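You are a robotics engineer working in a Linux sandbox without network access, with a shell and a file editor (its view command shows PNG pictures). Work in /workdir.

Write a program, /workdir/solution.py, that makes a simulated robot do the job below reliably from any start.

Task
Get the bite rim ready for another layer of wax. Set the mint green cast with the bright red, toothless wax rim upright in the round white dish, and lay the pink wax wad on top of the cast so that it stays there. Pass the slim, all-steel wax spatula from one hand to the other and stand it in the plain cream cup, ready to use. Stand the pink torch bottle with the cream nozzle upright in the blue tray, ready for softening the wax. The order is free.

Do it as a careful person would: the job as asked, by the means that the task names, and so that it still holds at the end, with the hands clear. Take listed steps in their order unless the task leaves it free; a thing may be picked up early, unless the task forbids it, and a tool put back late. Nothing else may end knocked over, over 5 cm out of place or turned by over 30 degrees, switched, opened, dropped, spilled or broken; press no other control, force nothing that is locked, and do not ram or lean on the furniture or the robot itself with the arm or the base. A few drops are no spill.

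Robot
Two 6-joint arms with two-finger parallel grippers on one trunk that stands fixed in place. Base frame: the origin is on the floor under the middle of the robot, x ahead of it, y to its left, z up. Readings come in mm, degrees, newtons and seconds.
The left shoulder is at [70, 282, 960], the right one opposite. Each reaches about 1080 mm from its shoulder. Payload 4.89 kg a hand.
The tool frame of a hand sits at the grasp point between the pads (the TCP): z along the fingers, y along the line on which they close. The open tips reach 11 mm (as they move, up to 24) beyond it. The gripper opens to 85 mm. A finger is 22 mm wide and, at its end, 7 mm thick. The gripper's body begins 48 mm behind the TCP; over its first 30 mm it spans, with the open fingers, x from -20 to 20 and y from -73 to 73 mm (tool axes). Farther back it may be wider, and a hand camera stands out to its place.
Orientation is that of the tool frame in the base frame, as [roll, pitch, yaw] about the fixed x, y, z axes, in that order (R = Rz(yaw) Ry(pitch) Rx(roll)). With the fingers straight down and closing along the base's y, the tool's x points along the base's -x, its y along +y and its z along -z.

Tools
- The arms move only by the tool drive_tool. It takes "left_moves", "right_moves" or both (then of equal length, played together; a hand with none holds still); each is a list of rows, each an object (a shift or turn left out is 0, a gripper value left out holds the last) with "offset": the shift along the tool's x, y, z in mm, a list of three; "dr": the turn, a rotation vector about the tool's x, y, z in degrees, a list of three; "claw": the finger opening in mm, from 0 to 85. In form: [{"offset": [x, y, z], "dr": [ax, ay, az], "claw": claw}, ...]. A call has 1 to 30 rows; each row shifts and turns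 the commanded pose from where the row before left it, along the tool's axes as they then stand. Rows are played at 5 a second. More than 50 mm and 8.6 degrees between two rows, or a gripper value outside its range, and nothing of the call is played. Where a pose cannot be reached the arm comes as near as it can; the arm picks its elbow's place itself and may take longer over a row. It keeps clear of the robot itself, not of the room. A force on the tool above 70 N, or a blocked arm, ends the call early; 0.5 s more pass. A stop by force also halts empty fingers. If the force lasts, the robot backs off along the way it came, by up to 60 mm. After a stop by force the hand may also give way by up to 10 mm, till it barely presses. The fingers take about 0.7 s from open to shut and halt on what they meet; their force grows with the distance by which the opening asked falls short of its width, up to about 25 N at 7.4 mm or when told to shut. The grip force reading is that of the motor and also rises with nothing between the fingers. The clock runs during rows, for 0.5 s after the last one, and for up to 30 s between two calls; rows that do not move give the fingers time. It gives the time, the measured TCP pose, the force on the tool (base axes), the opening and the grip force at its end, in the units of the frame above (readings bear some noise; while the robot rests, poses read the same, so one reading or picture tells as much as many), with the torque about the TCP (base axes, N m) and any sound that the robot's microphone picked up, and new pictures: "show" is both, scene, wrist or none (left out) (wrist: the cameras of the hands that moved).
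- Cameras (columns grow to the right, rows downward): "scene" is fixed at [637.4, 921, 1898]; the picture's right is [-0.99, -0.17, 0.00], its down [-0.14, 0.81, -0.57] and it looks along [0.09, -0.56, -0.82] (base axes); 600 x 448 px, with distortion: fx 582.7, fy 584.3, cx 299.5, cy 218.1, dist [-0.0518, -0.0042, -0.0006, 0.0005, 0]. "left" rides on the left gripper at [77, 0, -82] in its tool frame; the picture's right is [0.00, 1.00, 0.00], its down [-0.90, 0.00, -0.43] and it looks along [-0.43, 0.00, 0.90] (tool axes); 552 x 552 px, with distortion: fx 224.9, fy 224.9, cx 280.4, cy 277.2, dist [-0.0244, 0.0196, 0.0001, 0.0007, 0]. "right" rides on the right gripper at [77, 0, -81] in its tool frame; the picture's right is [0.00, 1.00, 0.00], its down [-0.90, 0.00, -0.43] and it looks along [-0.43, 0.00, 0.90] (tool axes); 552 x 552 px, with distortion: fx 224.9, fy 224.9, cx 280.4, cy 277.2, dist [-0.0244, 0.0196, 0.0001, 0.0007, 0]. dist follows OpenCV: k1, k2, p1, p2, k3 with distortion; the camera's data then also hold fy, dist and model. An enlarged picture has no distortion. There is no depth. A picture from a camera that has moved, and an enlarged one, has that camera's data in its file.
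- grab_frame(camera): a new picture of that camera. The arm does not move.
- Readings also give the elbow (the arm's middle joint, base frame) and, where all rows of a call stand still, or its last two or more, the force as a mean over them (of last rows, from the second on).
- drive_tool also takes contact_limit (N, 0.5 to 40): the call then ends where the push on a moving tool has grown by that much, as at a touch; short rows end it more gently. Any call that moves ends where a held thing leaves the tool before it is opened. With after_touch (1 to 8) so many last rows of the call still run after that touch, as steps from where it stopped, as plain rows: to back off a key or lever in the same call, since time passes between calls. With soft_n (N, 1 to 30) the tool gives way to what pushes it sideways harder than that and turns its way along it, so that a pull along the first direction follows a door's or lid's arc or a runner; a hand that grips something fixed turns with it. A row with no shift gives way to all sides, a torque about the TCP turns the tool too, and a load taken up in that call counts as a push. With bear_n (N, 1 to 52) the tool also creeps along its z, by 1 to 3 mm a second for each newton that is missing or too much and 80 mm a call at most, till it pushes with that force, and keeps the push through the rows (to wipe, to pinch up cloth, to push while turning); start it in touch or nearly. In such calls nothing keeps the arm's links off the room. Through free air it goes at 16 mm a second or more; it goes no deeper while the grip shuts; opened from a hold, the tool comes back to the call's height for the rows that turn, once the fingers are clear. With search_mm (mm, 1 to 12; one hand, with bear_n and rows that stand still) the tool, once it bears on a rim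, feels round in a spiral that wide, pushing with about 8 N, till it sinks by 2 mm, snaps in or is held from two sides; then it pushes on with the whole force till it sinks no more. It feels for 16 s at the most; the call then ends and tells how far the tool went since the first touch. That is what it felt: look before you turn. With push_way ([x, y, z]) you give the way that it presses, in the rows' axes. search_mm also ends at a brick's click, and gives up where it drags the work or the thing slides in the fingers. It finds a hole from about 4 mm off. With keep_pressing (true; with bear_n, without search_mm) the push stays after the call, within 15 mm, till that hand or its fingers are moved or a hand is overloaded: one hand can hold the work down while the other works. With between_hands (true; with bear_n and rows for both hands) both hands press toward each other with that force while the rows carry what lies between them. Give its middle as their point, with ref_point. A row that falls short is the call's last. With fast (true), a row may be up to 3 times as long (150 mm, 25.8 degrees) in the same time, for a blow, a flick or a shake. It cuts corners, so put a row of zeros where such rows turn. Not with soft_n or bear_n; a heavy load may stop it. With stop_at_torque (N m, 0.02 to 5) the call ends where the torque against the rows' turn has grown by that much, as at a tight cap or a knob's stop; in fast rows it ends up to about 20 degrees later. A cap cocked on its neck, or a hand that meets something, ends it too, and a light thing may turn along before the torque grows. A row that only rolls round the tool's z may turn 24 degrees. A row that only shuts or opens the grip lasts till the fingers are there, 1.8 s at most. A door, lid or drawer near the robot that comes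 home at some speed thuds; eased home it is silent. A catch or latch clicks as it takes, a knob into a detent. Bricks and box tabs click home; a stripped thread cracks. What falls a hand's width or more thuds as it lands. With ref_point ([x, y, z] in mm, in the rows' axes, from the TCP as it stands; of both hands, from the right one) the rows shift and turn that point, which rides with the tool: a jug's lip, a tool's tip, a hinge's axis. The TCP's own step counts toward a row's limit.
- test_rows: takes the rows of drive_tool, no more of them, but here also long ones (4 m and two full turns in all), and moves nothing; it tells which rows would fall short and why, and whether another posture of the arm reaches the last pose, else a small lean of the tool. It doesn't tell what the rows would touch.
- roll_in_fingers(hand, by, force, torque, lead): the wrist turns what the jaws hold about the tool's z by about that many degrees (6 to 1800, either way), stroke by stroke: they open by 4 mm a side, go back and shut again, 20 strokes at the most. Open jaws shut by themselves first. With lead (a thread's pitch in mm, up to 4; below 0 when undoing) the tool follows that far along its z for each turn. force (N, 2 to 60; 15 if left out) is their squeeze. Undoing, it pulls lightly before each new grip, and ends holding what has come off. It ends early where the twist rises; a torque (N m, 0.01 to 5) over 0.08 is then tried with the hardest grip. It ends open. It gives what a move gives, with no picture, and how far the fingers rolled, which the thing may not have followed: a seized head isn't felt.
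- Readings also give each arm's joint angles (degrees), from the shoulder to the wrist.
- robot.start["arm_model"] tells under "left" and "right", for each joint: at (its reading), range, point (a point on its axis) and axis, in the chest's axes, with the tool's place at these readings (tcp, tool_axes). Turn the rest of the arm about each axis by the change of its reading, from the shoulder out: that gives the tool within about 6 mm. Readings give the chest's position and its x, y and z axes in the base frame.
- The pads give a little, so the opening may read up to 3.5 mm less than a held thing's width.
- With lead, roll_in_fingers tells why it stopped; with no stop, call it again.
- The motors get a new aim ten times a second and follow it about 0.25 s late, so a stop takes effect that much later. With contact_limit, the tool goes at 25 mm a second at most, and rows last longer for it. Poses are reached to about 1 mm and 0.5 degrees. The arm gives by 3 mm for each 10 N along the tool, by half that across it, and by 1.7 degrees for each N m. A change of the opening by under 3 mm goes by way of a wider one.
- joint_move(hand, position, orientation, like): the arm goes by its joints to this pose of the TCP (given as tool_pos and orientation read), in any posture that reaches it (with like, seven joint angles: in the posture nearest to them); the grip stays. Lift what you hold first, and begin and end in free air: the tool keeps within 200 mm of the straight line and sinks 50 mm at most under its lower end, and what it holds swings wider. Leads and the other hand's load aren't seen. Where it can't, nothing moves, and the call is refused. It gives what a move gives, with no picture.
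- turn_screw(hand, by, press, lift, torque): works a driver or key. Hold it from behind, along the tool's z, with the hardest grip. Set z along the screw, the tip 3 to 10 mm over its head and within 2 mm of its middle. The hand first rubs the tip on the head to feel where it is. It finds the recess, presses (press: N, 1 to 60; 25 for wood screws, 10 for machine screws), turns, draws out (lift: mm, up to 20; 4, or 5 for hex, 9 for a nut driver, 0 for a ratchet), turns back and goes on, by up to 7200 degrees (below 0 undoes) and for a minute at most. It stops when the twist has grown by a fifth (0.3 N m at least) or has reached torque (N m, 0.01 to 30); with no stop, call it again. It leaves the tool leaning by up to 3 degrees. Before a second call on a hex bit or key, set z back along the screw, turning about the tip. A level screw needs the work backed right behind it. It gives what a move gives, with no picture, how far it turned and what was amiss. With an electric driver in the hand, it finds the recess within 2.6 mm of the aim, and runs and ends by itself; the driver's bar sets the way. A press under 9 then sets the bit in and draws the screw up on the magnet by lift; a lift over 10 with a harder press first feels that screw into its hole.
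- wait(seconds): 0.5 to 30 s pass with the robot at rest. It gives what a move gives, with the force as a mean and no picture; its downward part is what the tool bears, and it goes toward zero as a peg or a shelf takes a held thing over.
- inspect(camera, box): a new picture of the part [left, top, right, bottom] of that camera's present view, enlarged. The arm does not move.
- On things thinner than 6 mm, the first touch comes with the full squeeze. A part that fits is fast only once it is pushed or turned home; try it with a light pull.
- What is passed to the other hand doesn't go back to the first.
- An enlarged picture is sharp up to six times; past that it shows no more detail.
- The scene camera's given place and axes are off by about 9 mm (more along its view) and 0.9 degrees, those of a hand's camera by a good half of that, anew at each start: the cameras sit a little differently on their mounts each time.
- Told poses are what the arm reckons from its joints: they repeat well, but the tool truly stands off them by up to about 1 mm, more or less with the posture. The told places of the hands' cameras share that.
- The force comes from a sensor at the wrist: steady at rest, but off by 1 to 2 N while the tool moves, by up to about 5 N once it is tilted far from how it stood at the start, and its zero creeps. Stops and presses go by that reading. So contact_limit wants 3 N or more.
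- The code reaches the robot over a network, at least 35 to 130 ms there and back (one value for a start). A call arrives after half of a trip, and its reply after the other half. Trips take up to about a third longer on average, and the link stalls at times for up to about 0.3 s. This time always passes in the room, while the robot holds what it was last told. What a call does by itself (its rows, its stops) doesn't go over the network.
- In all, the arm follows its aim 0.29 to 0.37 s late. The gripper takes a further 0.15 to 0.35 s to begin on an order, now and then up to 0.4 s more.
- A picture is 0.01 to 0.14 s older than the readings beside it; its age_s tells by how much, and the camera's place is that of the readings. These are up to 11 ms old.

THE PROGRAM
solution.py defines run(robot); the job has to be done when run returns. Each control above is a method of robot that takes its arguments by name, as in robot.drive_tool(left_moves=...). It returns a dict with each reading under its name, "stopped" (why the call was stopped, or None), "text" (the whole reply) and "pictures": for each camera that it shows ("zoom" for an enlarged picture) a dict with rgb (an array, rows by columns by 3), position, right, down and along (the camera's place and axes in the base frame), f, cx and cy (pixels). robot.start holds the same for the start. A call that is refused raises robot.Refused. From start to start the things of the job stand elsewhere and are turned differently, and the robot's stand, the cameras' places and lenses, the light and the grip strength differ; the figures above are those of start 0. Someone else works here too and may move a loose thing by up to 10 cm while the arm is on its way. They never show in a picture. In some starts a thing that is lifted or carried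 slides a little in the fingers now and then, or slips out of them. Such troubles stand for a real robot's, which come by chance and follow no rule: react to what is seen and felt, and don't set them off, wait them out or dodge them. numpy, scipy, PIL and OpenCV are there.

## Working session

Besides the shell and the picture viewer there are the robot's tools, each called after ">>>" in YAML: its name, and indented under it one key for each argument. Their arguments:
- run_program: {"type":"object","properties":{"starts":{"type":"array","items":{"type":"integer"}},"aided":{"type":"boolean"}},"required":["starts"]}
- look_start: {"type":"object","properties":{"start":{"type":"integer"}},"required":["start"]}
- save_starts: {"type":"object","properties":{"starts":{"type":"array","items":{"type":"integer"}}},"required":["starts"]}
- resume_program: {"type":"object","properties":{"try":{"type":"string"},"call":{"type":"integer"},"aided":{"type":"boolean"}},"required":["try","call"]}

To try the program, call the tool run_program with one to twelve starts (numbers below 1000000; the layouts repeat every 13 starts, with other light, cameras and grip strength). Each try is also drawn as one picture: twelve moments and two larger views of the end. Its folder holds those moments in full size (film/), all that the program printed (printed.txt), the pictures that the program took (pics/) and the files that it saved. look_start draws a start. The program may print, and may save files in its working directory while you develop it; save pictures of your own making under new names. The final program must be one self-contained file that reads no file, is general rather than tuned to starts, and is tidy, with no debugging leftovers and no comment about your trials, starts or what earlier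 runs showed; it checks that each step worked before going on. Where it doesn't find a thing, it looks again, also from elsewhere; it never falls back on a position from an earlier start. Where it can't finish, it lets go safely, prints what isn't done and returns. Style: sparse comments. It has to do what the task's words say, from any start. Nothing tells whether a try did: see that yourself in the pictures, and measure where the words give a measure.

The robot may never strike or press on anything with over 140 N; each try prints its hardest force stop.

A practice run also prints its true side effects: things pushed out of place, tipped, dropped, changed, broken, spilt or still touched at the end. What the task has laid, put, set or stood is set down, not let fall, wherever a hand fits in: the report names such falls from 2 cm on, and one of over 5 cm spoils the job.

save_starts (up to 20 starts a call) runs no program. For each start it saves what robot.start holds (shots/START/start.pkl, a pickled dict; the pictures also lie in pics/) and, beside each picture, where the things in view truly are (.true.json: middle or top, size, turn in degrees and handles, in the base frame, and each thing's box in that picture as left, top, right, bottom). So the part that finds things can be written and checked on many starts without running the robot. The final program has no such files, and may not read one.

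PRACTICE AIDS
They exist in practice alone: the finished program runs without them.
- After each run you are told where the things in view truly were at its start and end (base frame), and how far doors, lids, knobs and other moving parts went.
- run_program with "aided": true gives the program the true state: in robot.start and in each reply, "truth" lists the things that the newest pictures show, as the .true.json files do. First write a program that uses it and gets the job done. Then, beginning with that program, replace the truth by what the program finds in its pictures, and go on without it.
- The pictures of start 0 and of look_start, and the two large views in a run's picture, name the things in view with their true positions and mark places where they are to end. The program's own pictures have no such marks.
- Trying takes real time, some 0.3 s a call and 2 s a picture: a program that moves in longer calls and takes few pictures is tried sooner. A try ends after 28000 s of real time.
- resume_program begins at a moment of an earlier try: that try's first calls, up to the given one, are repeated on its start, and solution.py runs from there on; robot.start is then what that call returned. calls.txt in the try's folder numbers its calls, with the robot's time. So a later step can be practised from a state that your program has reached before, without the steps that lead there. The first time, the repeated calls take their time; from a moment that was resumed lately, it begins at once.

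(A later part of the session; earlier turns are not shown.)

>>> run_program:
  starts: [1000,1001,1002,1003,1004,1005,1006,1007,1008,1009,1010,1011]

```text
start 1000: the program ran to its end; ended at 206 s after 144 calls; force stops 0; side effects: none; picture: runs/019_start1000/film.png
truly, at the start (base frame, mm): mint cast with wax rim middle [830.0, 53.0, 766.0], turned 116.0 degrees; white plastic dish middle [705.0, -82.0, 758.0], turned 177.0 degrees; steel wax spatula middle [794.0, -163.0, 754.0], turned -88.0 degrees; instrument cup middle [800.0, 246.0, 798.0], turned -117.0 degrees; alcohol torch bottle middle [670.0, -330.0, 807.0], turned -90.0 degrees; finished tray top [611.0, 81.0, 754.0], turned -33.0 degrees; pink wax wad middle [686.0, -241.0, 760.0], turned 86.0 degrees; torch head middle [670.0, -331.0, 828.0], turned -90.0 degrees; blue job tray middle [611.0, 81.0, 765.0], turned -33.0 degrees; yellow note middle [942.0, 118.0, 1027.0], turned -90.0 degrees; white note middle [941.0, -287.0, 1012.0], turned -90.0 degrees; beige note middle [943.0, 3.0, 1012.0], turned -90.0 degrees
truly, at the end (base frame, mm): mint cast with wax rim middle [705.0, -83.0, 769.0], turned 120.0 degrees; white plastic dish middle [705.0, -82.0, 758.0], turned 177.0 degrees; steel wax spatula middle [780.0, 246.0, 832.0], turned 0.0 degrees; instrument cup middle [800.0, 246.0, 798.0], turned -117.0 degrees; alcohol torch bottle middle [612.0, 81.0, 811.0], turned -93.0 degrees; finished tray top [611.0, 81.0, 754.0], turned -33.0 degrees; pink wax wad middle [700.0, -88.0, 778.0], turned 131.0 degrees; torch head middle [612.0, 79.0, 832.0], turned -93.0 degrees; white note middle [941.0, -287.0, 1012.0], turned -90.0 degrees
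truly, parts that move: tooth case lid turns from 0 (shut) to 150 (open) degrees: -0 at the start, -0 to -0 on the way, -0 at the end; tooth case lid turns from 0 (shut) to 150 (open) degrees: -0 at the start, -0 to -0 on the way, -0 at the end; tooth case lid turns from 0 (shut) to 150 (open) degrees: -0 at the start, -0 to -0 on the way, -0 at the end; tooth case lid turns from 0 (shut) to 150 (open) degrees: -0 at the start, -0 to -0 on the way, -0 at the end; tooth case lid turns from 0 (shut) to 150 (open) degrees: -0 at the start, -0 to -0 on the way, -0 at the end; tooth case lid turns from 0 (shut) to 150 (open) degrees: -0 at the start, -0 to -0 on the way, -0 at the end; tooth case lid turns from 0 (shut) to 150 (open) degrees: -0 at the start, -0 to -0 on the way, -0 at the end; tooth case lid turns from 0 (shut) to 150 (open) degrees: -0 at the start, -0 to -0 on the way, -0 at the end

start 1001: the program ran to its end; ended at 226 s after 143 calls; force stops 0; side effects: none; picture: runs/019_start1001/film.png
truly, at the start (base frame, mm): mint cast with wax rim middle [892.0, 110.0, 766.0], turned 91.0 degrees; white plastic dish middle [738.0, -51.0, 758.0], turned 146.0 degrees; steel wax spatula middle [934.0, -54.0, 754.0], turned -98.0 degrees; instrument cup middle [932.0, 310.0, 798.0], turned -179.0 degrees; alcohol torch bottle middle [770.0, -180.0, 807.0], turned -90.0 degrees; finished tray top [778.0, 438.0, 754.0], turned -95.0 degrees; pink wax wad middle [626.0, -101.0, 760.0], turned -95.0 degrees; torch head middle [770.0, -181.0, 828.0], turned -90.0 degrees
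truly, at the end (base frame, mm): mint cast with wax rim middle [739.0, -50.0, 769.0], turned 88.0 degrees; white plastic dish middle [739.0, -51.0, 758.0], turned 146.0 degrees; steel wax spatula middle [911.0, 310.0, 832.0], turned 3.0 degrees; instrument cup middle [932.0, 310.0, 798.0], turned -179.0 degrees; alcohol torch bottle middle [778.0, 439.0, 811.0], turned -88.0 degrees; finished tray top [778.0, 438.0, 754.0], turned -95.0 degrees; pink wax wad middle [735.0, -48.0, 780.0], turned -97.0 degrees; torch head middle [778.0, 438.0, 832.0], turned -88.0 degrees; blue job tray middle [778.0, 438.0, 765.0], turned -95.0 degrees
truly, parts that move: tooth case lid turns from 0 (shut) to 150 (open) degrees: -0 at the start, -0 to -0 on the way, -0 at the end; tooth case lid turns from 0 (shut) to 150 (open) degrees: -0 at the start, -0 to -0 on the way, -0 at the end; tooth case lid turns from 0 (shut) to 150 (open) degrees: -0 at the start, -0 to -0 on the way, -0 at the end; tooth case lid turns from 0 (shut) to 150 (open) degrees: -0 at the start, -0 to -0 on the way, -0 at the end; tooth case lid turns from 0 (shut) to 150 (open) degrees: -0 at the start, -0 to -0 on the way, -0 at the end; tooth case lid turns from 0 (shut) to 150 (open) degrees: -0 at the start, -0 to -0 on the way, -0 at the end; tooth case lid turns from 0 (shut) to 150 (open) degrees: -0 at the start, -0 to -0 on the way, -0 at the end; tooth case lid turns from 0 (shut) to 150 (open) degrees: -0 at the start, -0 to -0 on the way, -0 at the end

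start 1002: the program ran to its end; ended at 208 s after 145 calls; force stops 0; side effects: none; picture: runs/019_start1002/film.png
truly, at the start (base frame, mm): mint cast with wax rim middle [842.0, 174.0, 766.0], turned -19.0 degrees; white plastic dish middle [678.0, 60.0, 758.0], turned -166.0 degrees; steel wax spatula middle [875.0, -119.0, 754.0], turned -85.0 degrees; instrument cup middle [833.0, 371.0, 798.0], turned 156.0 degrees; alcohol torch bottle middle [720.0, -180.0, 807.0], turned -90.0 degrees; finished tray top [628.0, 303.0, 754.0], turned 68.0 degrees; pink wax wad middle [616.0, -71.0, 760.0], turned 60.0 degrees; torch head middle [720.0, -181.0, 828.0], turned -90.0 degrees; blue job tray middle [628.0, 303.0, 765.0], turned 68.0 degrees
truly, at the end (base frame, mm): mint cast with wax rim middle [677.0, 59.0, 769.0], turned -20.0 degrees; white plastic dish middle [678.0, 60.0, 758.0], turned -166.0 degrees; steel wax spatula middle [811.0, 370.0, 832.0], turned 4.0 degrees; instrument cup middle [833.0, 371.0, 798.0], turned 156.0 degrees; alcohol torch bottle middle [628.0, 302.0, 811.0], turned -90.0 degrees; finished tray top [628.0, 303.0, 754.0], turned 68.0 degrees; pink wax wad middle [678.0, 64.0, 779.0], turned -18.0 degrees; torch head middle [628.0, 301.0, 832.0], turned -90.0 degrees; blue job tray middle [628.0, 303.0, 765.0], turned 68.0 degrees
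truly, parts that move: tooth case lid turns from 0 (shut) to 150 (open) degrees: -0 at the start, -0 to -0 on the way, -0 at the end; tooth case lid turns from 0 (shut) to 150 (open) degrees: -0 at the start, -0 to -0 on the way, -0 at the end; tooth case lid turns from 0 (shut) to 150 (open) degrees: -0 at the start, -0 to -0 on the way, -0 at the end; tooth case lid turns from 0 (shut) to 150 (open) degrees: -0 at the start, -0 to -0 on the way, -0 at the end; tooth case lid turns from 0 (shut) to 150 (open) degrees: -0 at the start, -0 to -0 on the way, -0 at the end; tooth case lid turns from 0 (shut) to 150 (open) degrees: -0 at the start, -0 to -0 on the way, -0 at the end; tooth case lid turns from 0 (shut) to 150 (open) degrees: -0 at the start, -0 to -0 on the way, -0 at the end; tooth case lid turns from 0 (shut) to 150 (open) degrees: -0 at the start, -0 to -0 on the way, -0 at the end

start 1003: the program ran to its end; ended at 216 s after 147 calls; force stops 0; side effects: none; picture: runs/019_start1003/film.png
truly, at the start (base frame, mm): mint cast with wax rim middle [839.0, 86.0, 766.0], turned -23.0 degrees; white plastic dish middle [690.0, -2.0, 758.0], turned -46.0 degrees; steel wax spatula middle [869.0, -74.0, 754.0], turned -75.0 degrees; instrument cup middle [892.0, 296.0, 798.0], turned 14.0 degrees; alcohol torch bottle middle [720.0, -180.0, 807.0], turned -90.0 degrees; finished tray top [646.0, 330.0, 754.0], turned 77.0 degrees; pink wax wad middle [557.0, 37.0, 760.0], turned 132.0 degrees; torch head middle [720.0, -181.0, 828.0], turned -90.0 degrees; white note middle [991.0, -138.0, 1012.0], turned -90.0 degrees; blue job tray middle [646.0, 330.0, 765.0], turned 77.0 degrees
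truly, at the end (base frame, mm): mint cast with wax rim middle [690.0, -1.0, 769.0], turned -21.0 degrees; white plastic dish middle [690.0, -3.0, 758.0], turned -46.0 degrees; steel wax spatula middle [871.0, 297.0, 832.0], turned 1.0 degrees; instrument cup middle [892.0, 296.0, 798.0], turned 14.0 degrees; alcohol torch bottle middle [648.0, 331.0, 811.0], turned -89.0 degrees; finished tray top [646.0, 330.0, 754.0], turned 77.0 degrees; pink wax wad middle [693.0, 5.0, 778.0], turned 163.0 degrees; torch head middle [648.0, 330.0, 832.0], turned -89.0 degrees; blue job tray middle [646.0, 330.0, 765.0], turned 77.0 degrees
truly, parts that move: tooth case lid turns from 0 (shut) to 150 (open) degrees: -0 at the start, -0 to -0 on the way, -0 at the end; tooth case lid turns from 0 (shut) to 150 (open) degrees: -0 at the start, -0 to -0 on the way, -0 at the end; tooth case lid turns from 0 (shut) to 150 (open) degrees: -0 at the start, -0 to -0 on the way, -0 at the end; tooth case lid turns from 0 (shut) to 150 (open) degrees: -0 at the start, -0 to -0 on the way, -0 at the end; tooth case lid turns from 0 (shut) to 150 (open) degrees: -0 at the start, -0 to -0 on the way, -0 at the end; tooth case lid turns from 0 (shut) to 150 (open) degrees: -0 at the start, -0 to -0 on the way, -0 at the end; tooth case lid turns from 0 (shut) to 150 (open) degrees: -0 at the start, -0 to -0 on the way, -0 at the end

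start 1004: the program ran to its end; ended at 215 s after 146 calls; force stops 0; side effects: none; picture: runs/019_start1004/film.png
truly, at the start (base frame, mm): mint cast with wax rim middle [827.0, 171.0, 766.0], turned 20.0 degrees; white plastic dish middle [518.0, 51.0, 758.0], turned -7.0 degrees; steel wax spatula middle [800.0, -53.0, 754.0], turned -79.0 degrees; instrument cup middle [795.0, 423.0, 798.0], turned -171.0 degrees; alcohol torch bottle middle [670.0, -130.0, 807.0], turned -90.0 degrees; finished tray top [577.0, 403.0, 754.0], turned -51.0 degrees; pink wax wad middle [722.0, 34.0, 760.0], turned 113.0 degrees; torch head middle [670.0, -131.0, 828.0], turned -90.0 degrees; yellow note middle [942.0, 318.0, 1027.0], turned -90.0 degrees; white note middle [941.0, -87.0, 1012.0], turned -90.0 degrees; blue job tray middle [577.0, 403.0, 765.0], turned -51.0 degrees
truly, at the end (base frame, mm): mint cast with wax rim middle [517.0, 49.0, 769.0], turned 21.0 degrees; white plastic dish middle [518.0, 51.0, 758.0], turned -7.0 degrees; steel wax spatula middle [774.0, 420.0, 832.0], turned 4.0 degrees; instrument cup middle [795.0, 423.0, 798.0], turned -171.0 degrees; alcohol torch bottle middle [578.0, 401.0, 811.0], turned -90.0 degrees; finished tray top [577.0, 403.0, 754.0], turned -51.0 degrees; pink wax wad middle [514.0, 55.0, 778.0], turned 26.0 degrees; torch head middle [578.0, 400.0, 832.0], turned -90.0 degrees; blue job tray middle [577.0, 403.0, 765.0], turned -51.0 degrees; yellow note middle [942.0, 318.0, 1027.0], turned -90.0 degrees
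truly, parts that move: tooth case lid turns from 0 (shut) to 150 (open) degrees: -0 at the start, -0 to -0 on the way, -0 at the end; tooth case lid turns from 0 (shut) to 150 (open) degrees: -0 at the start, -0 to -0 on the way, -0 at the end; tooth case lid turns from 0 (shut) to 150 (open) degrees: -0 at the start, -0 to -0 on the way, -0 at the end; tooth case lid turns from 0 (shut) to 150 (open) degrees: -0 at the start, -0 to -0 on the way, -0 at the end; tooth case lid turns from 0 (shut) to 150 (open) degrees: -0 at the start, -0 to -0 on the way, -0 at the end; tooth case lid turns from 0 (shut) to 150 (open) degrees: -0 at the start, -0 to -0 on the way, -0 at the end; tooth case lid turns from 0 (shut) to 150 (open) degrees: -0 at the start, -0 to -0 on the way, -0 at the end; tooth case lid turns from 0 (shut) to 150 (open) degrees: -0 at the start, -0 to -0 on the way, -0 at the end

start 1005: the program ran to its end; ended at 219 s after 142 calls; force stops 0; side effects: none; picture: runs/019_start1005/film.png
truly, at the start (base frame, mm): mint cast with wax rim middle [862.0, 56.0, 766.0], turned -12.0 degrees; white plastic dish middle [517.0, -292.0, 758.0], turned -96.0 degrees; steel wax spatula middle [809.0, -211.0, 754.0], turned -117.0 degrees; instrument cup middle [864.0, 160.0, 798.0], turned 62.0 degrees; alcohol torch bottle middle [670.0, -330.0, 807.0], turned -90.0 degrees; finished tray top [622.0, 289.0, 754.0], turned -101.0 degrees; pink wax wad middle [763.0, -359.0, 760.0], turned 60.0 degrees; torch head middle [670.0, -331.0, 828.0], turned -90.0 degrees; white note middle [941.0, -287.0, 1012.0], turned -90.0 degrees; cream note middle [935.0, -78.0, 1012.0], turned -90.0 degrees; wax sheet box middle [1050.0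, -350.0, 1073.0], turned -90.0 degrees; wax sheet box middle [1050.0, -350.0, 1101.0], turned -87.0 degrees; red wax strip middle [902.0, -309.0, 753.0], turned -90.0 degrees; blue job tray middle [622.0, 289.0, 765.0], turned -101.0 degrees; tooth case lid middle [976.0, -415.0, 811.0], turned to -0.0 degrees (shut 0.0, open 150.0); tooth case lid middle [981.0, -392.0, 811.0], turned to -0.0 degrees (shut 0.0, open 150.0)
truly, at the end (base frame, mm): mint cast with wax rim middle [515.0, -290.0, 769.0], turned -14.0 degrees; white plastic dish middle [515.0, -292.0, 758.0], turned -95.0 degrees; steel wax spatula middle [842.0, 160.0, 833.0], turned 0.0 degrees; instrument cup middle [864.0, 160.0, 798.0], turned 62.0 degrees; alcohol torch bottle middle [621.0, 289.0, 811.0], turned -89.0 degrees; finished tray top [622.0, 289.0, 754.0], turned -101.0 degrees; pink wax wad middle [516.0, -283.0, 778.0], turned -9.0 degrees; torch head middle [621.0, 288.0, 832.0], turned -89.0 degrees; blue job tray middle [622.0, 289.0, 765.0], turned -101.0 degrees; white note middle [941.0, -287.0, 1012.0], turned -90.0 degrees
truly, parts that move: tooth case lid turns from 0 (shut) to 150 (open) degrees: -0 at the start, -0 to -0 on the way, -0 at the end; tooth case lid turns from 0 (shut) to 150 (open) degrees: -0 at the start, -0 to -0 on the way, -0 at the end; tooth case lid turns from 0 (shut) to 150 (open) degrees: -0 at the start, -0 to -0 on the way, -0 at the end; tooth case lid turns from 0 (shut) to 150 (open) degrees: -0 at the start, -0 to -0 on the way, -0 at the end; tooth case lid turns from 0 (shut) to 150 (open) degrees: -0 at the start, -0 to -0 on the way, -0 at the end; tooth case lid turns from 0 (shut) to 150 (open) degrees: -0 at the start, -0 to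 -0 on the way, -0 at the end; tooth case lid turns from 0 (shut) to 150 (open) degrees: -0 at the start, -0 to -0 on the way, -0 at the end; tooth case lid turns from 0 (shut) to 150 (open) degrees: -0 at the start, -0 to -0 on the way, -0 at the end

start 1006: the program ran to its end; ended at 208 s after 141 calls; force stops 0; side effects: none; picture: runs/019_start1006/film.png
truly, at the start (base frame, mm): mint cast with wax rim middle [891.0, 216.0, 766.0], turned -107.0 degrees; white plastic dish middle [721.0, 145.0, 758.0], turned -74.0 degrees; steel wax spatula middle [882.0, -26.0, 754.0], turned 92.0 degrees; instrument cup middle [918.0, 431.0, 798.0], turned -112.0 degrees; alcohol torch bottle middle [770.0, -130.0, 807.0], turned -90.0 degrees; finished tray top [740.0, 419.0, 754.0], turned -57.0 degrees; pink wax wad middle [600.0, 104.0, 760.0], turned 21.0 degrees; torch head middle [770.0, -131.0, 828.0], turned -90.0 degrees; blue job tray middle [740.0, 419.0, 765.0], turned -57.0 degrees
truly, at the end (base frame, mm): mint cast with wax rim middle [722.0, 146.0, 769.0], turned -109.0 degrees; white plastic dish middle [720.0, 145.0, 758.0], turned -74.0 degrees; steel wax spatula middle [896.0, 430.0, 833.0], turned -179.0 degrees; instrument cup middle [918.0, 431.0, 798.0], turned -112.0 degrees; alcohol torch bottle middle [740.0, 417.0, 811.0], turned -90.0 degrees; finished tray top [740.0, 419.0, 754.0], turned -57.0 degrees; pink wax wad middle [728.0, 143.0, 778.0], turned 73.0 degrees; torch head middle [740.0, 415.0, 832.0], turned -90.0 degrees; blue job tray middle [740.0, 419.0, 765.0], turned -57.0 degrees
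truly, parts that move: tooth case lid turns from 0 (shut) to 150 (open) degrees: -0 at the start, -0 to -0 on the way, -0 at the end; tooth case lid turns from 0 (shut) to 150 (open) degrees: -0 at the start, -0 to -0 on the way, -0 at the end; tooth case lid turns from 0 (shut) to 150 (open) degrees: -0 at the start, -0 to -0 on the way, -0 at the end; tooth case lid turns from 0 (shut) to 150 (open) degrees: -0 at the start, -0 to -0 on the way, -0 at the end; tooth case lid turns from 0 (shut) to 150 (open) degrees: -0 at the start, -0 to -0 on the way, -0 at the end; tooth case lid turns from 0 (shut) to 150 (open) degrees: -0 at the start, -0 to -0 on the way, -0 at the end; lighter button slides from 0 (shut) to 4 (open) mm: -0 at the start, -0 to -0 on the way, -0 at the end

start 1007: the program ran to its end; ended at 209 s after 143 calls; force stops 0; side effects: none; picture: runs/019_start1007/film.png
truly, at the start (base frame, mm): mint cast with wax rim middle [787.0, 204.0, 766.0], turned -88.0 degrees; white plastic dish middle [527.0, 8.0, 758.0], turned -128.0 degrees; steel wax spatula middle [738.0, -69.0, 754.0], turned 83.0 degrees; instrument cup middle [749.0, 384.0, 798.0], turned 141.0 degrees; alcohol torch bottle middle [620.0, -180.0, 807.0], turned -90.0 degrees; finished tray top [561.0, 304.0, 754.0], turned -47.0 degrees; pink wax wad middle [527.0, -150.0, 760.0], turned 114.0 degrees; torch head middle [620.0, -181.0, 828.0], turned -90.0 degrees; yellow note middle [892.0, 268.0, 1027.0], turned -90.0 degrees; blue job tray middle [561.0, 304.0, 765.0], turned -47.0 degrees; beige note middle [893.0, 153.0, 1012.0], turned -90.0 degrees; white note middle [891.0, -137.0, 1012.0], turned -90.0 degrees; cream note middle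 [885.0, 72.0, 1012.0], turned -90.0 degrees; black phone middle [913.0, 420.0, 829.0], turned -46.0 degrees; yellow study cast middle [987.0, 170.0, 1074.0], turned -100.0 degrees
truly, at the end (base frame, mm): mint cast with wax rim middle [527.0, 6.0, 769.0], turned -91.0 degrees; white plastic dish middle [527.0, 8.0, 758.0], turned -128.0 degrees; steel wax spatula middle [728.0, 382.0, 833.0], turned 178.0 degrees; instrument cup middle [749.0, 384.0, 798.0], turned 141.0 degrees; alcohol torch bottle middle [562.0, 302.0, 811.0], turned -91.0 degrees; finished tray top [561.0, 304.0, 754.0], turned -47.0 degrees; pink wax wad middle [533.0, 5.0, 778.0], turned 89.0 degrees; torch head middle [562.0, 301.0, 832.0], turned -91.0 degrees; blue job tray middle [561.0, 304.0, 765.0], turned -47.0 degrees; yellow note middle [892.0, 268.0, 1027.0], turned -90.0 degrees; beige note middle [893.0, 153.0, 1012.0], turned -90.0 degrees; white note middle [891.0, -137.0, 1012.0], turned -90.0 degrees; black phone middle [913.0, 420.0, 829.0], turned -46.0 degrees
truly, parts that move: tooth case lid turns from 0 (shut) to 150 (open) degrees: -0 at the start, -0 to -0 on the way, -0 at the end; tooth case lid turns from 0 (shut) to 150 (open) degrees: -0 at the start, -0 to -0 on the way, -0 at the end; tooth case lid turns from 0 (shut) to 150 (open) degrees: -0 at the start, -0 to -0 on the way, -0 at the end; tooth case lid turns from 0 (shut) to 150 (open) degrees: -0 at the start, -0 to -0 on the way, -0 at the end; tooth case lid turns from 0 (shut) to 150 (open) degrees: -0 at the start, -0 to -0 on the way, -0 at the end; tooth case lid turns from 0 (shut) to 150 (open) degrees: -0 at the start, -0 to -0 on the way, -0 at the end; tooth case lid turns from 0 (shut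) to 150 (open) degrees: -0 at the start, -0 to -0 on the way, -0 at the end; tooth case lid turns from 0 (shut) to 150 (open) degrees: -0 at the start, -0 to -0 on the way, -0 at the end

start 1008: the program ran to its end; ended at 210 s after 142 calls; force stops 0; side effects: none; picture: runs/019_start1008/film.png
truly, at the start (base frame, mm): mint cast with wax rim middle [887.0, 22.0, 766.0], turned -106.0 degrees; white plastic dish middle [632.0, -99.0, 758.0], turned -49.0 degrees; steel wax spatula middle [827.0, -226.0, 754.0], turned 94.0 degrees; instrument cup middle [792.0, 187.0, 798.0], turned -140.0 degrees; alcohol torch bottle middle [670.0, -330.0, 807.0], turned -90.0 degrees; finished tray top [588.0, 95.0, 754.0], turned 136.0 degrees; pink wax wad middle [626.0, -227.0, 760.0], turned 14.0 degrees; torch head middle [670.0, -331.0, 828.0], turned -90.0 degrees; white note middle [941.0, -287.0, 1012.0], turned -90.0 degrees; blue job tray middle [588.0, 95.0, 765.0], turned 136.0 degrees; cream note middle [935.0, -78.0, 1012.0], turned -90.0 degrees; yellow note middle [942.0, 118.0, 1027.0], turned -90.0 degrees; wick holder middle [915.0, -169.0, 777.0], turned -90.0 degrees; red wax strip middle [902.0, -309.0, 753.0], turned -90.0 degrees; beige note middle [943.0, 3.0, 1012.0], turned -90.0 degrees; cream study cast middle [1037.0, -161.0, 1074.0], turned -76.0 degrees
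truly, at the end (base frame, mm): mint cast with wax rim middle [633.0, -101.0, 769.0], turned -104.0 degrees; white plastic dish middle [632.0, -99.0, 758.0], turned -49.0 degrees; steel wax spatula middle [771.0, 189.0, 832.0], turned 178.0 degrees; instrument cup middle [792.0, 187.0, 798.0], turned -140.0 degrees; alcohol torch bottle middle [590.0, 96.0, 811.0], turned -90.0 degrees; finished tray top [588.0, 95.0, 754.0], turned 136.0 degrees; pink wax wad middle [638.0, -103.0, 779.0], turned 79.0 degrees; torch head middle [590.0, 95.0, 832.0], turned -90.0 degrees; white note middle [941.0, -287.0, 1012.0], turned -90.0 degrees; blue job tray middle [588.0, 95.0, 765.0], turned 136.0 degrees
truly, parts that move: tooth case lid turns from 0 (shut) to 150 (open) degrees: -0 at the start, -0 to -0 on the way, -0 at the end; tooth case lid turns from 0 (shut) to 150 (open) degrees: -0 at the start, -0 to -0 on the way, -0 at the end; tooth case lid turns from 0 (shut) to 150 (open) degrees: -0 at the start, -0 to -0 on the way, -0 at the end; tooth case lid turns from 0 (shut) to 150 (open) degrees: -0 at the start, -0 to -0 on the way, -0 at the end; tooth case lid turns from 0 (shut) to 150 (open) degrees: -0 at the start, -0 to -0 on the way, -0 at the end; tooth case lid turns from 0 (shut) to 150 (open) degrees: -0 at the start, -0 to -0 on the way, -0 at the end; tooth case lid turns from 0 (shut) to 150 (open) degrees: -0 at the start, -0 to -0 on the way, -0 at the end; tooth case lid turns from 0 (shut) to 150 (open) degrees: -0 at the start, -0 to -0 on the way, -0 at the end

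start 1009: the program ran to its end; ended at 213 s after 143 calls; force stops 0; side effects: none; picture: runs/019_start1009/film.png
truly, at the start (base frame, mm): mint cast with wax rim middle [950.0, 223.0, 766.0], turned 12.0 degrees; white plastic dish middle [671.0, 110.0, 758.0], turned 92.0 degrees; steel wax spatula middle [922.0, -79.0, 754.0], turned 106.0 degrees; instrument cup middle [907.0, 458.0, 798.0], turned 71.0 degrees; alcohol torch bottle middle [770.0, -130.0, 807.0], turned -90.0 degrees; finished tray top [731.0, 428.0, 754.0], turned -74.0 degrees; pink wax wad middle [766.0, 29.0, 760.0], turned -176.0 degrees; torch head middle [770.0, -131.0, 828.0], turned -90.0 degrees; blue job tray middle [731.0, 428.0, 765.0], turned -74.0 degrees
truly, at the end (base frame, mm): mint cast with wax rim middle [671.0, 109.0, 769.0], turned 10.0 degrees; white plastic dish middle [671.0, 110.0, 758.0], turned 92.0 degrees; steel wax spatula middle [892.0, 459.0, 826.0], turned 176.0 degrees; instrument cup middle [907.0, 458.0, 798.0], turned 71.0 degrees; alcohol torch bottle middle [731.0, 427.0, 811.0], turned -90.0 degrees; finished tray top [731.0, 428.0, 754.0], turned -74.0 degrees; pink wax wad middle [671.0, 115.0, 779.0], turned -171.0 degrees; torch head middle [731.0, 426.0, 832.0], turned -90.0 degrees; blue job tray middle [731.0, 428.0, 765.0], turned -74.0 degrees
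truly, parts that move: tooth case lid turns from 0 (shut) to 150 (open) degrees: -0 at the start, -0 to -0 on the way, -0 at the end; tooth case lid turns from 0 (shut) to 150 (open) degrees: -0 at the start, -0 to -0 on the way, -0 at the end; tooth case lid turns from 0 (shut) to 150 (open) degrees: -0 at the start, -0 to -0 on the way, -0 at the end; tooth case lid turns from 0 (shut) to 150 (open) degrees: -0 at the start, -0 to -0 on the way, -0 at the end; tooth case lid turns from 0 (shut) to 150 (open) degrees: -0 at the start, -0 to -0 on the way, -0 at the end; tooth case lid turns from 0 (shut) to 150 (open) degrees: -0 at the start, -0 to -0 on the way, -0 at the end

start 1010: the program ran to its end; ended at 216 s after 144 calls; force stops 0; side effects: none; picture: runs/019_start1010/film.png
truly, at the start (base frame, mm): mint cast with wax rim middle [890.0, 85.0, 766.0], turned -159.0 degrees; white plastic dish middle [620.0, -134.0, 758.0], turned 123.0 degrees; steel wax spatula middle [862.0, -140.0, 754.0], turned -93.0 degrees; instrument cup middle [876.0, 240.0, 798.0], turned -16.0 degrees; alcohol torch bottle middle [720.0, -280.0, 807.0], turned -90.0 degrees; finished tray top [706.0, 186.0, 754.0], turned -46.0 degrees; pink wax wad middle [843.0, -325.0, 760.0], turned 105.0 degrees; torch head middle [720.0, -281.0, 828.0], turned -90.0 degrees; blue job tray middle [706.0, 186.0, 765.0], turned -46.0 degrees; white note middle [991.0, -238.0, 1012.0], turned -90.0 degrees
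truly, at the end (base frame, mm): mint cast with wax rim middle [622.0, -135.0, 769.0], turned -159.0 degrees; white plastic dish middle [620.0, -134.0, 758.0], turned 123.0 degrees; steel wax spatula middle [855.0, 239.0, 833.0], turned 1.0 degrees; instrument cup middle [876.0, 240.0, 798.0], turned -16.0 degrees; alcohol torch bottle middle [706.0, 184.0, 811.0], turned -90.0 degrees; finished tray top [706.0, 186.0, 754.0], turned -46.0 degrees; pink wax wad middle [624.0, -141.0, 778.0], turned 24.0 degrees; torch head middle [706.0, 183.0, 832.0], turned -90.0 degrees; blue job tray middle [706.0, 186.0, 765.0], turned -46.0 degrees
truly, parts that move: tooth case lid turns from 0 (shut) to 150 (open) degrees: -0 at the start, -0 to -0 on the way, -0 at the end; tooth case lid turns from 0 (shut) to 150 (open) degrees: -0 at the start, -0 to -0 on the way, -0 at the end; tooth case lid turns from 0 (shut) to 150 (open) degrees: -0 at the start, -0 to -0 on the way, -0 at the end; tooth case lid turns from 0 (shut) to 150 (open) degrees: -0 at the start, -0 to -0 on the way, -0 at the end; tooth case lid turns from 0 (shut) to 150 (open) degrees: -0 at the start, -0 to -0 on the way, -0 at the end; tooth case lid turns from 0 (shut) to 150 (open) degrees: -0 at the start, -0 to -0 on the way, -0 at the end; tooth case lid turns from 0 (shut) to 150 (open) degrees: -0 at the start, -0 to -0 on the way, -0 at the end; tooth case lid turns from 0 (shut) to 150 (open) degrees: -0 at the start, -0 to -0 on the way, -0 at the end

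start 1011: the program ran to its end; ended at 234 s after 144 calls; force stops 0; side effects: none; picture: runs/019_start1011/film.png
truly, at the start (base frame, mm): mint cast with wax rim middle [943.0, 52.0, 766.0], turned 165.0 degrees; white plastic dish middle [695.0, -12.0, 758.0], turned 57.0 degrees; steel wax spatula middle [959.0, -153.0, 754.0], turned 65.0 degrees; instrument cup middle [967.0, 349.0, 798.0], turned 165.0 degrees; alcohol torch bottle middle [820.0, -230.0, 807.0], turned -90.0 degrees; finished tray top [769.0, 334.0, 754.0], turned 132.0 degrees; pink wax wad middle [816.0, -127.0, 760.0], turned -59.0 degrees; torch head middle [820.0, -231.0, 828.0], turned -90.0 degrees; blue job tray middle [769.0, 334.0, 765.0], turned 132.0 degrees
truly, at the end (base frame, mm): mint cast with wax rim middle [696.0, -12.0, 769.0], turned 159.0 degrees; white plastic dish middle [695.0, -12.0, 758.0], turned 57.0 degrees; steel wax spatula middle [946.0, 350.0, 832.0], turned -180.0 degrees; instrument cup middle [967.0, 349.0, 798.0], turned 165.0 degrees; alcohol torch bottle middle [766.0, 337.0, 811.0], turned -87.0 degrees; finished tray top [769.0, 334.0, 754.0], turned 132.0 degrees; pink wax wad middle [693.0, -18.0, 778.0], turned -18.0 degrees; torch head middle [766.0, 336.0, 832.0], turned -87.0 degrees; blue job tray middle [769.0, 334.0, 765.0], turned 132.0 degrees
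truly, parts that move: tooth case lid turns from 0 (shut) to 150 (open) degrees: -0 at the start, -0 to -0 on the way, -0 at the end; tooth case lid turns from 0 (shut) to 150 (open) degrees: -0 at the start, -0 to -0 on the way, -0 at the end; tooth case lid turns from 0 (shut) to 150 (open) degrees: -0 at the start, -0 to -0 on the way, -0 at the end; tooth case lid turns from 0 (shut) to 150 (open) degrees: -0 at the start, -0 to -0 on the way, -0 at the end; tooth case lid turns from 0 (shut) to 150 (open) degrees: -0 at the start, -0 to -0 on the way, -0 at the end; tooth case lid turns from 0 (shut) to 150 (open) degrees: -0 at the start, -0 to -0 on the way, -0 at the end; lighter button slides from 0 (shut) to 4 (open) mm: -0 at the start, -0 to -0 on the way, -0 at the end
```

```bash
cd /workdir; for d in runs/019_start10*; do echo "== $d: $(wc -c < $d/printed.txt) bytes"; cat $d/printed.txt; done; ls runs/019_start1000 runs/019_start1000/film
```

```text
== runs/019_start1000: 0 bytes
== runs/019_start1001: 0 bytes
== runs/019_start1002: 0 bytes
== runs/019_start1003: 0 bytes
== runs/019_start1004: 0 bytes
== runs/019_start1005: 0 bytes
== runs/019_start1006: 0 bytes
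== runs/019_start1007: 0 bytes
== runs/019_start1008: 0 bytes
== runs/019_start1009: 0 bytes
== runs/019_start1010: 0 bytes
== runs/019_start1011: 0 bytes
runs/019_start1000:
calls.txt
film
film.png
pics
printed.txt
solution.py

runs/019_start1000/film:
00_0s.png
01_19s.png
02_35s.png
03_52s.png
04_69s.png
05_80s.png
06_98s.png
07_112s.png
08_134s.png
09_160s.png
10_180s.png
11_206s.png
```

View /workdir/runs/019_start1009/film.png

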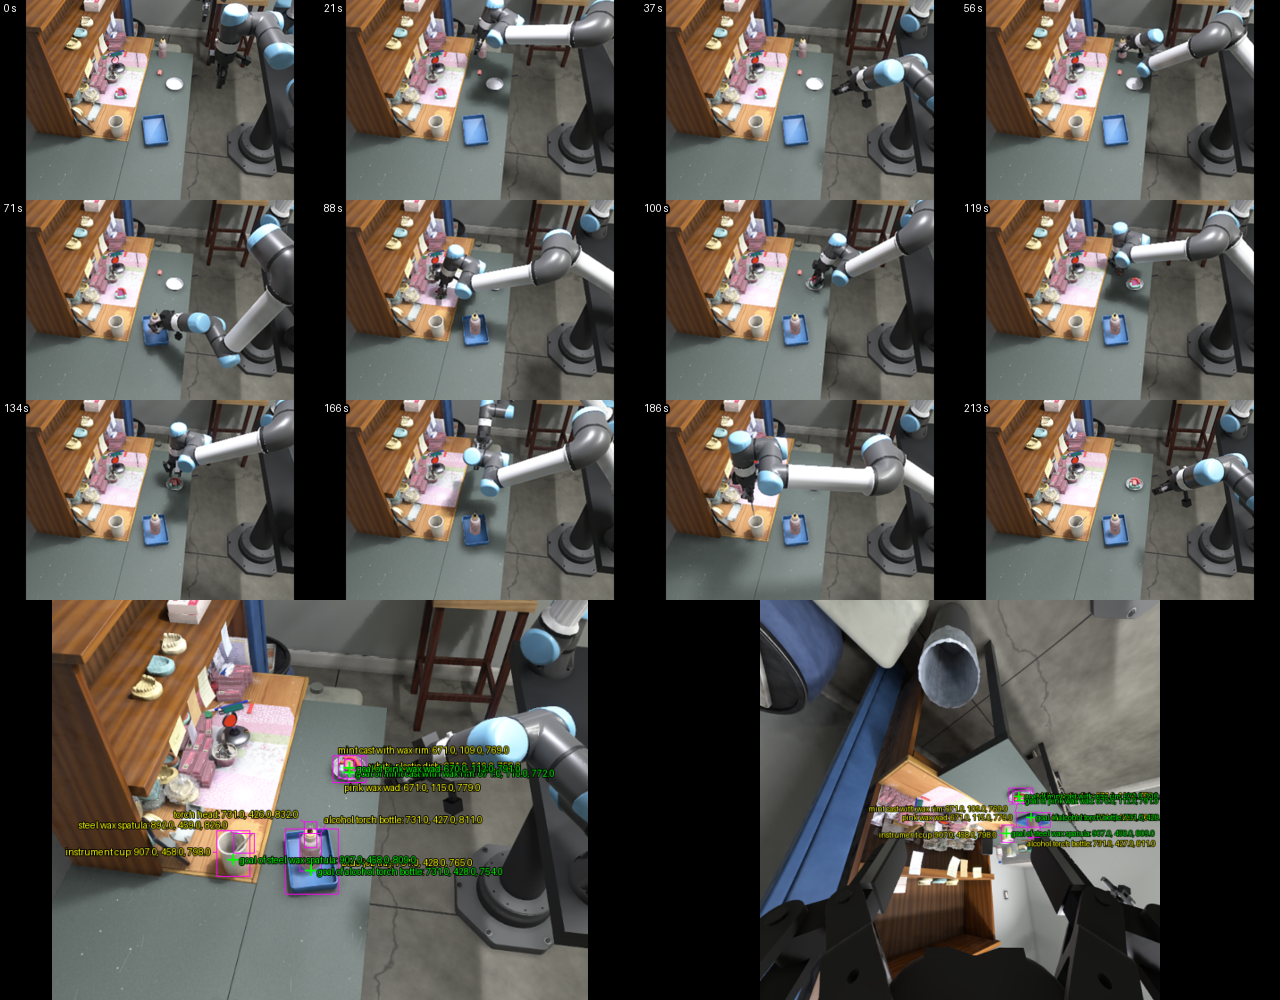

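```bash
cd /workdir && tail -22 runs/019_start1009/calls.txt | cut -c1-170; ls runs/019_start1009/pics | tail -20; python3 - <<'EOF'
import glob,cv2,numpy as np
rows=[]
for s in (1000,1001,1006,1009):
    fs=sorted(glob.glob(f'/workdir/runs/019_start{s}/pics/*.png'))[-6:]
    rows.append(np.hstack([cv2.resize(cv2.imread(f),(260,260)) for f in fs]))
cv2.imwrite('/tmp/end_views.png',np.vstack(rows))
EOF
```

```text
122 184.5 s inspect
123 185.7 s drive_tool
124 191.4 s drive_tool
125 193.9 s drive_tool
126 195.6 s drive_tool
127 197.3 s drive_tool
128 199.2 s drive_tool
129 199.3 s inspect
130 199.5 s inspect
131 201.4 s drive_tool
132 201.5 s inspect
133 201.7 s inspect
134 204.8 s drive_tool
135 205.1 s inspect
136 205.2 s inspect
137 206.9 s drive_tool
138 207.1 s inspect
139 207.3 s inspect
140 210.3 s drive_tool
141 210.5 s inspect
142 210.6 s inspect
143 213.4 s drive_tool
155_zoom.json
155_zoom.png
156_zoom.json
156_zoom.png
158_zoom.json
158_zoom.png
159_zoom.json
159_zoom.png
161_zoom.json
161_zoom.png
162_zoom.json
162_zoom.png
165_zoom.json
165_zoom.png
166_zoom.json
166_zoom.png
168_zoom.json
168_zoom.png
169_zoom.json
169_zoom.png
```

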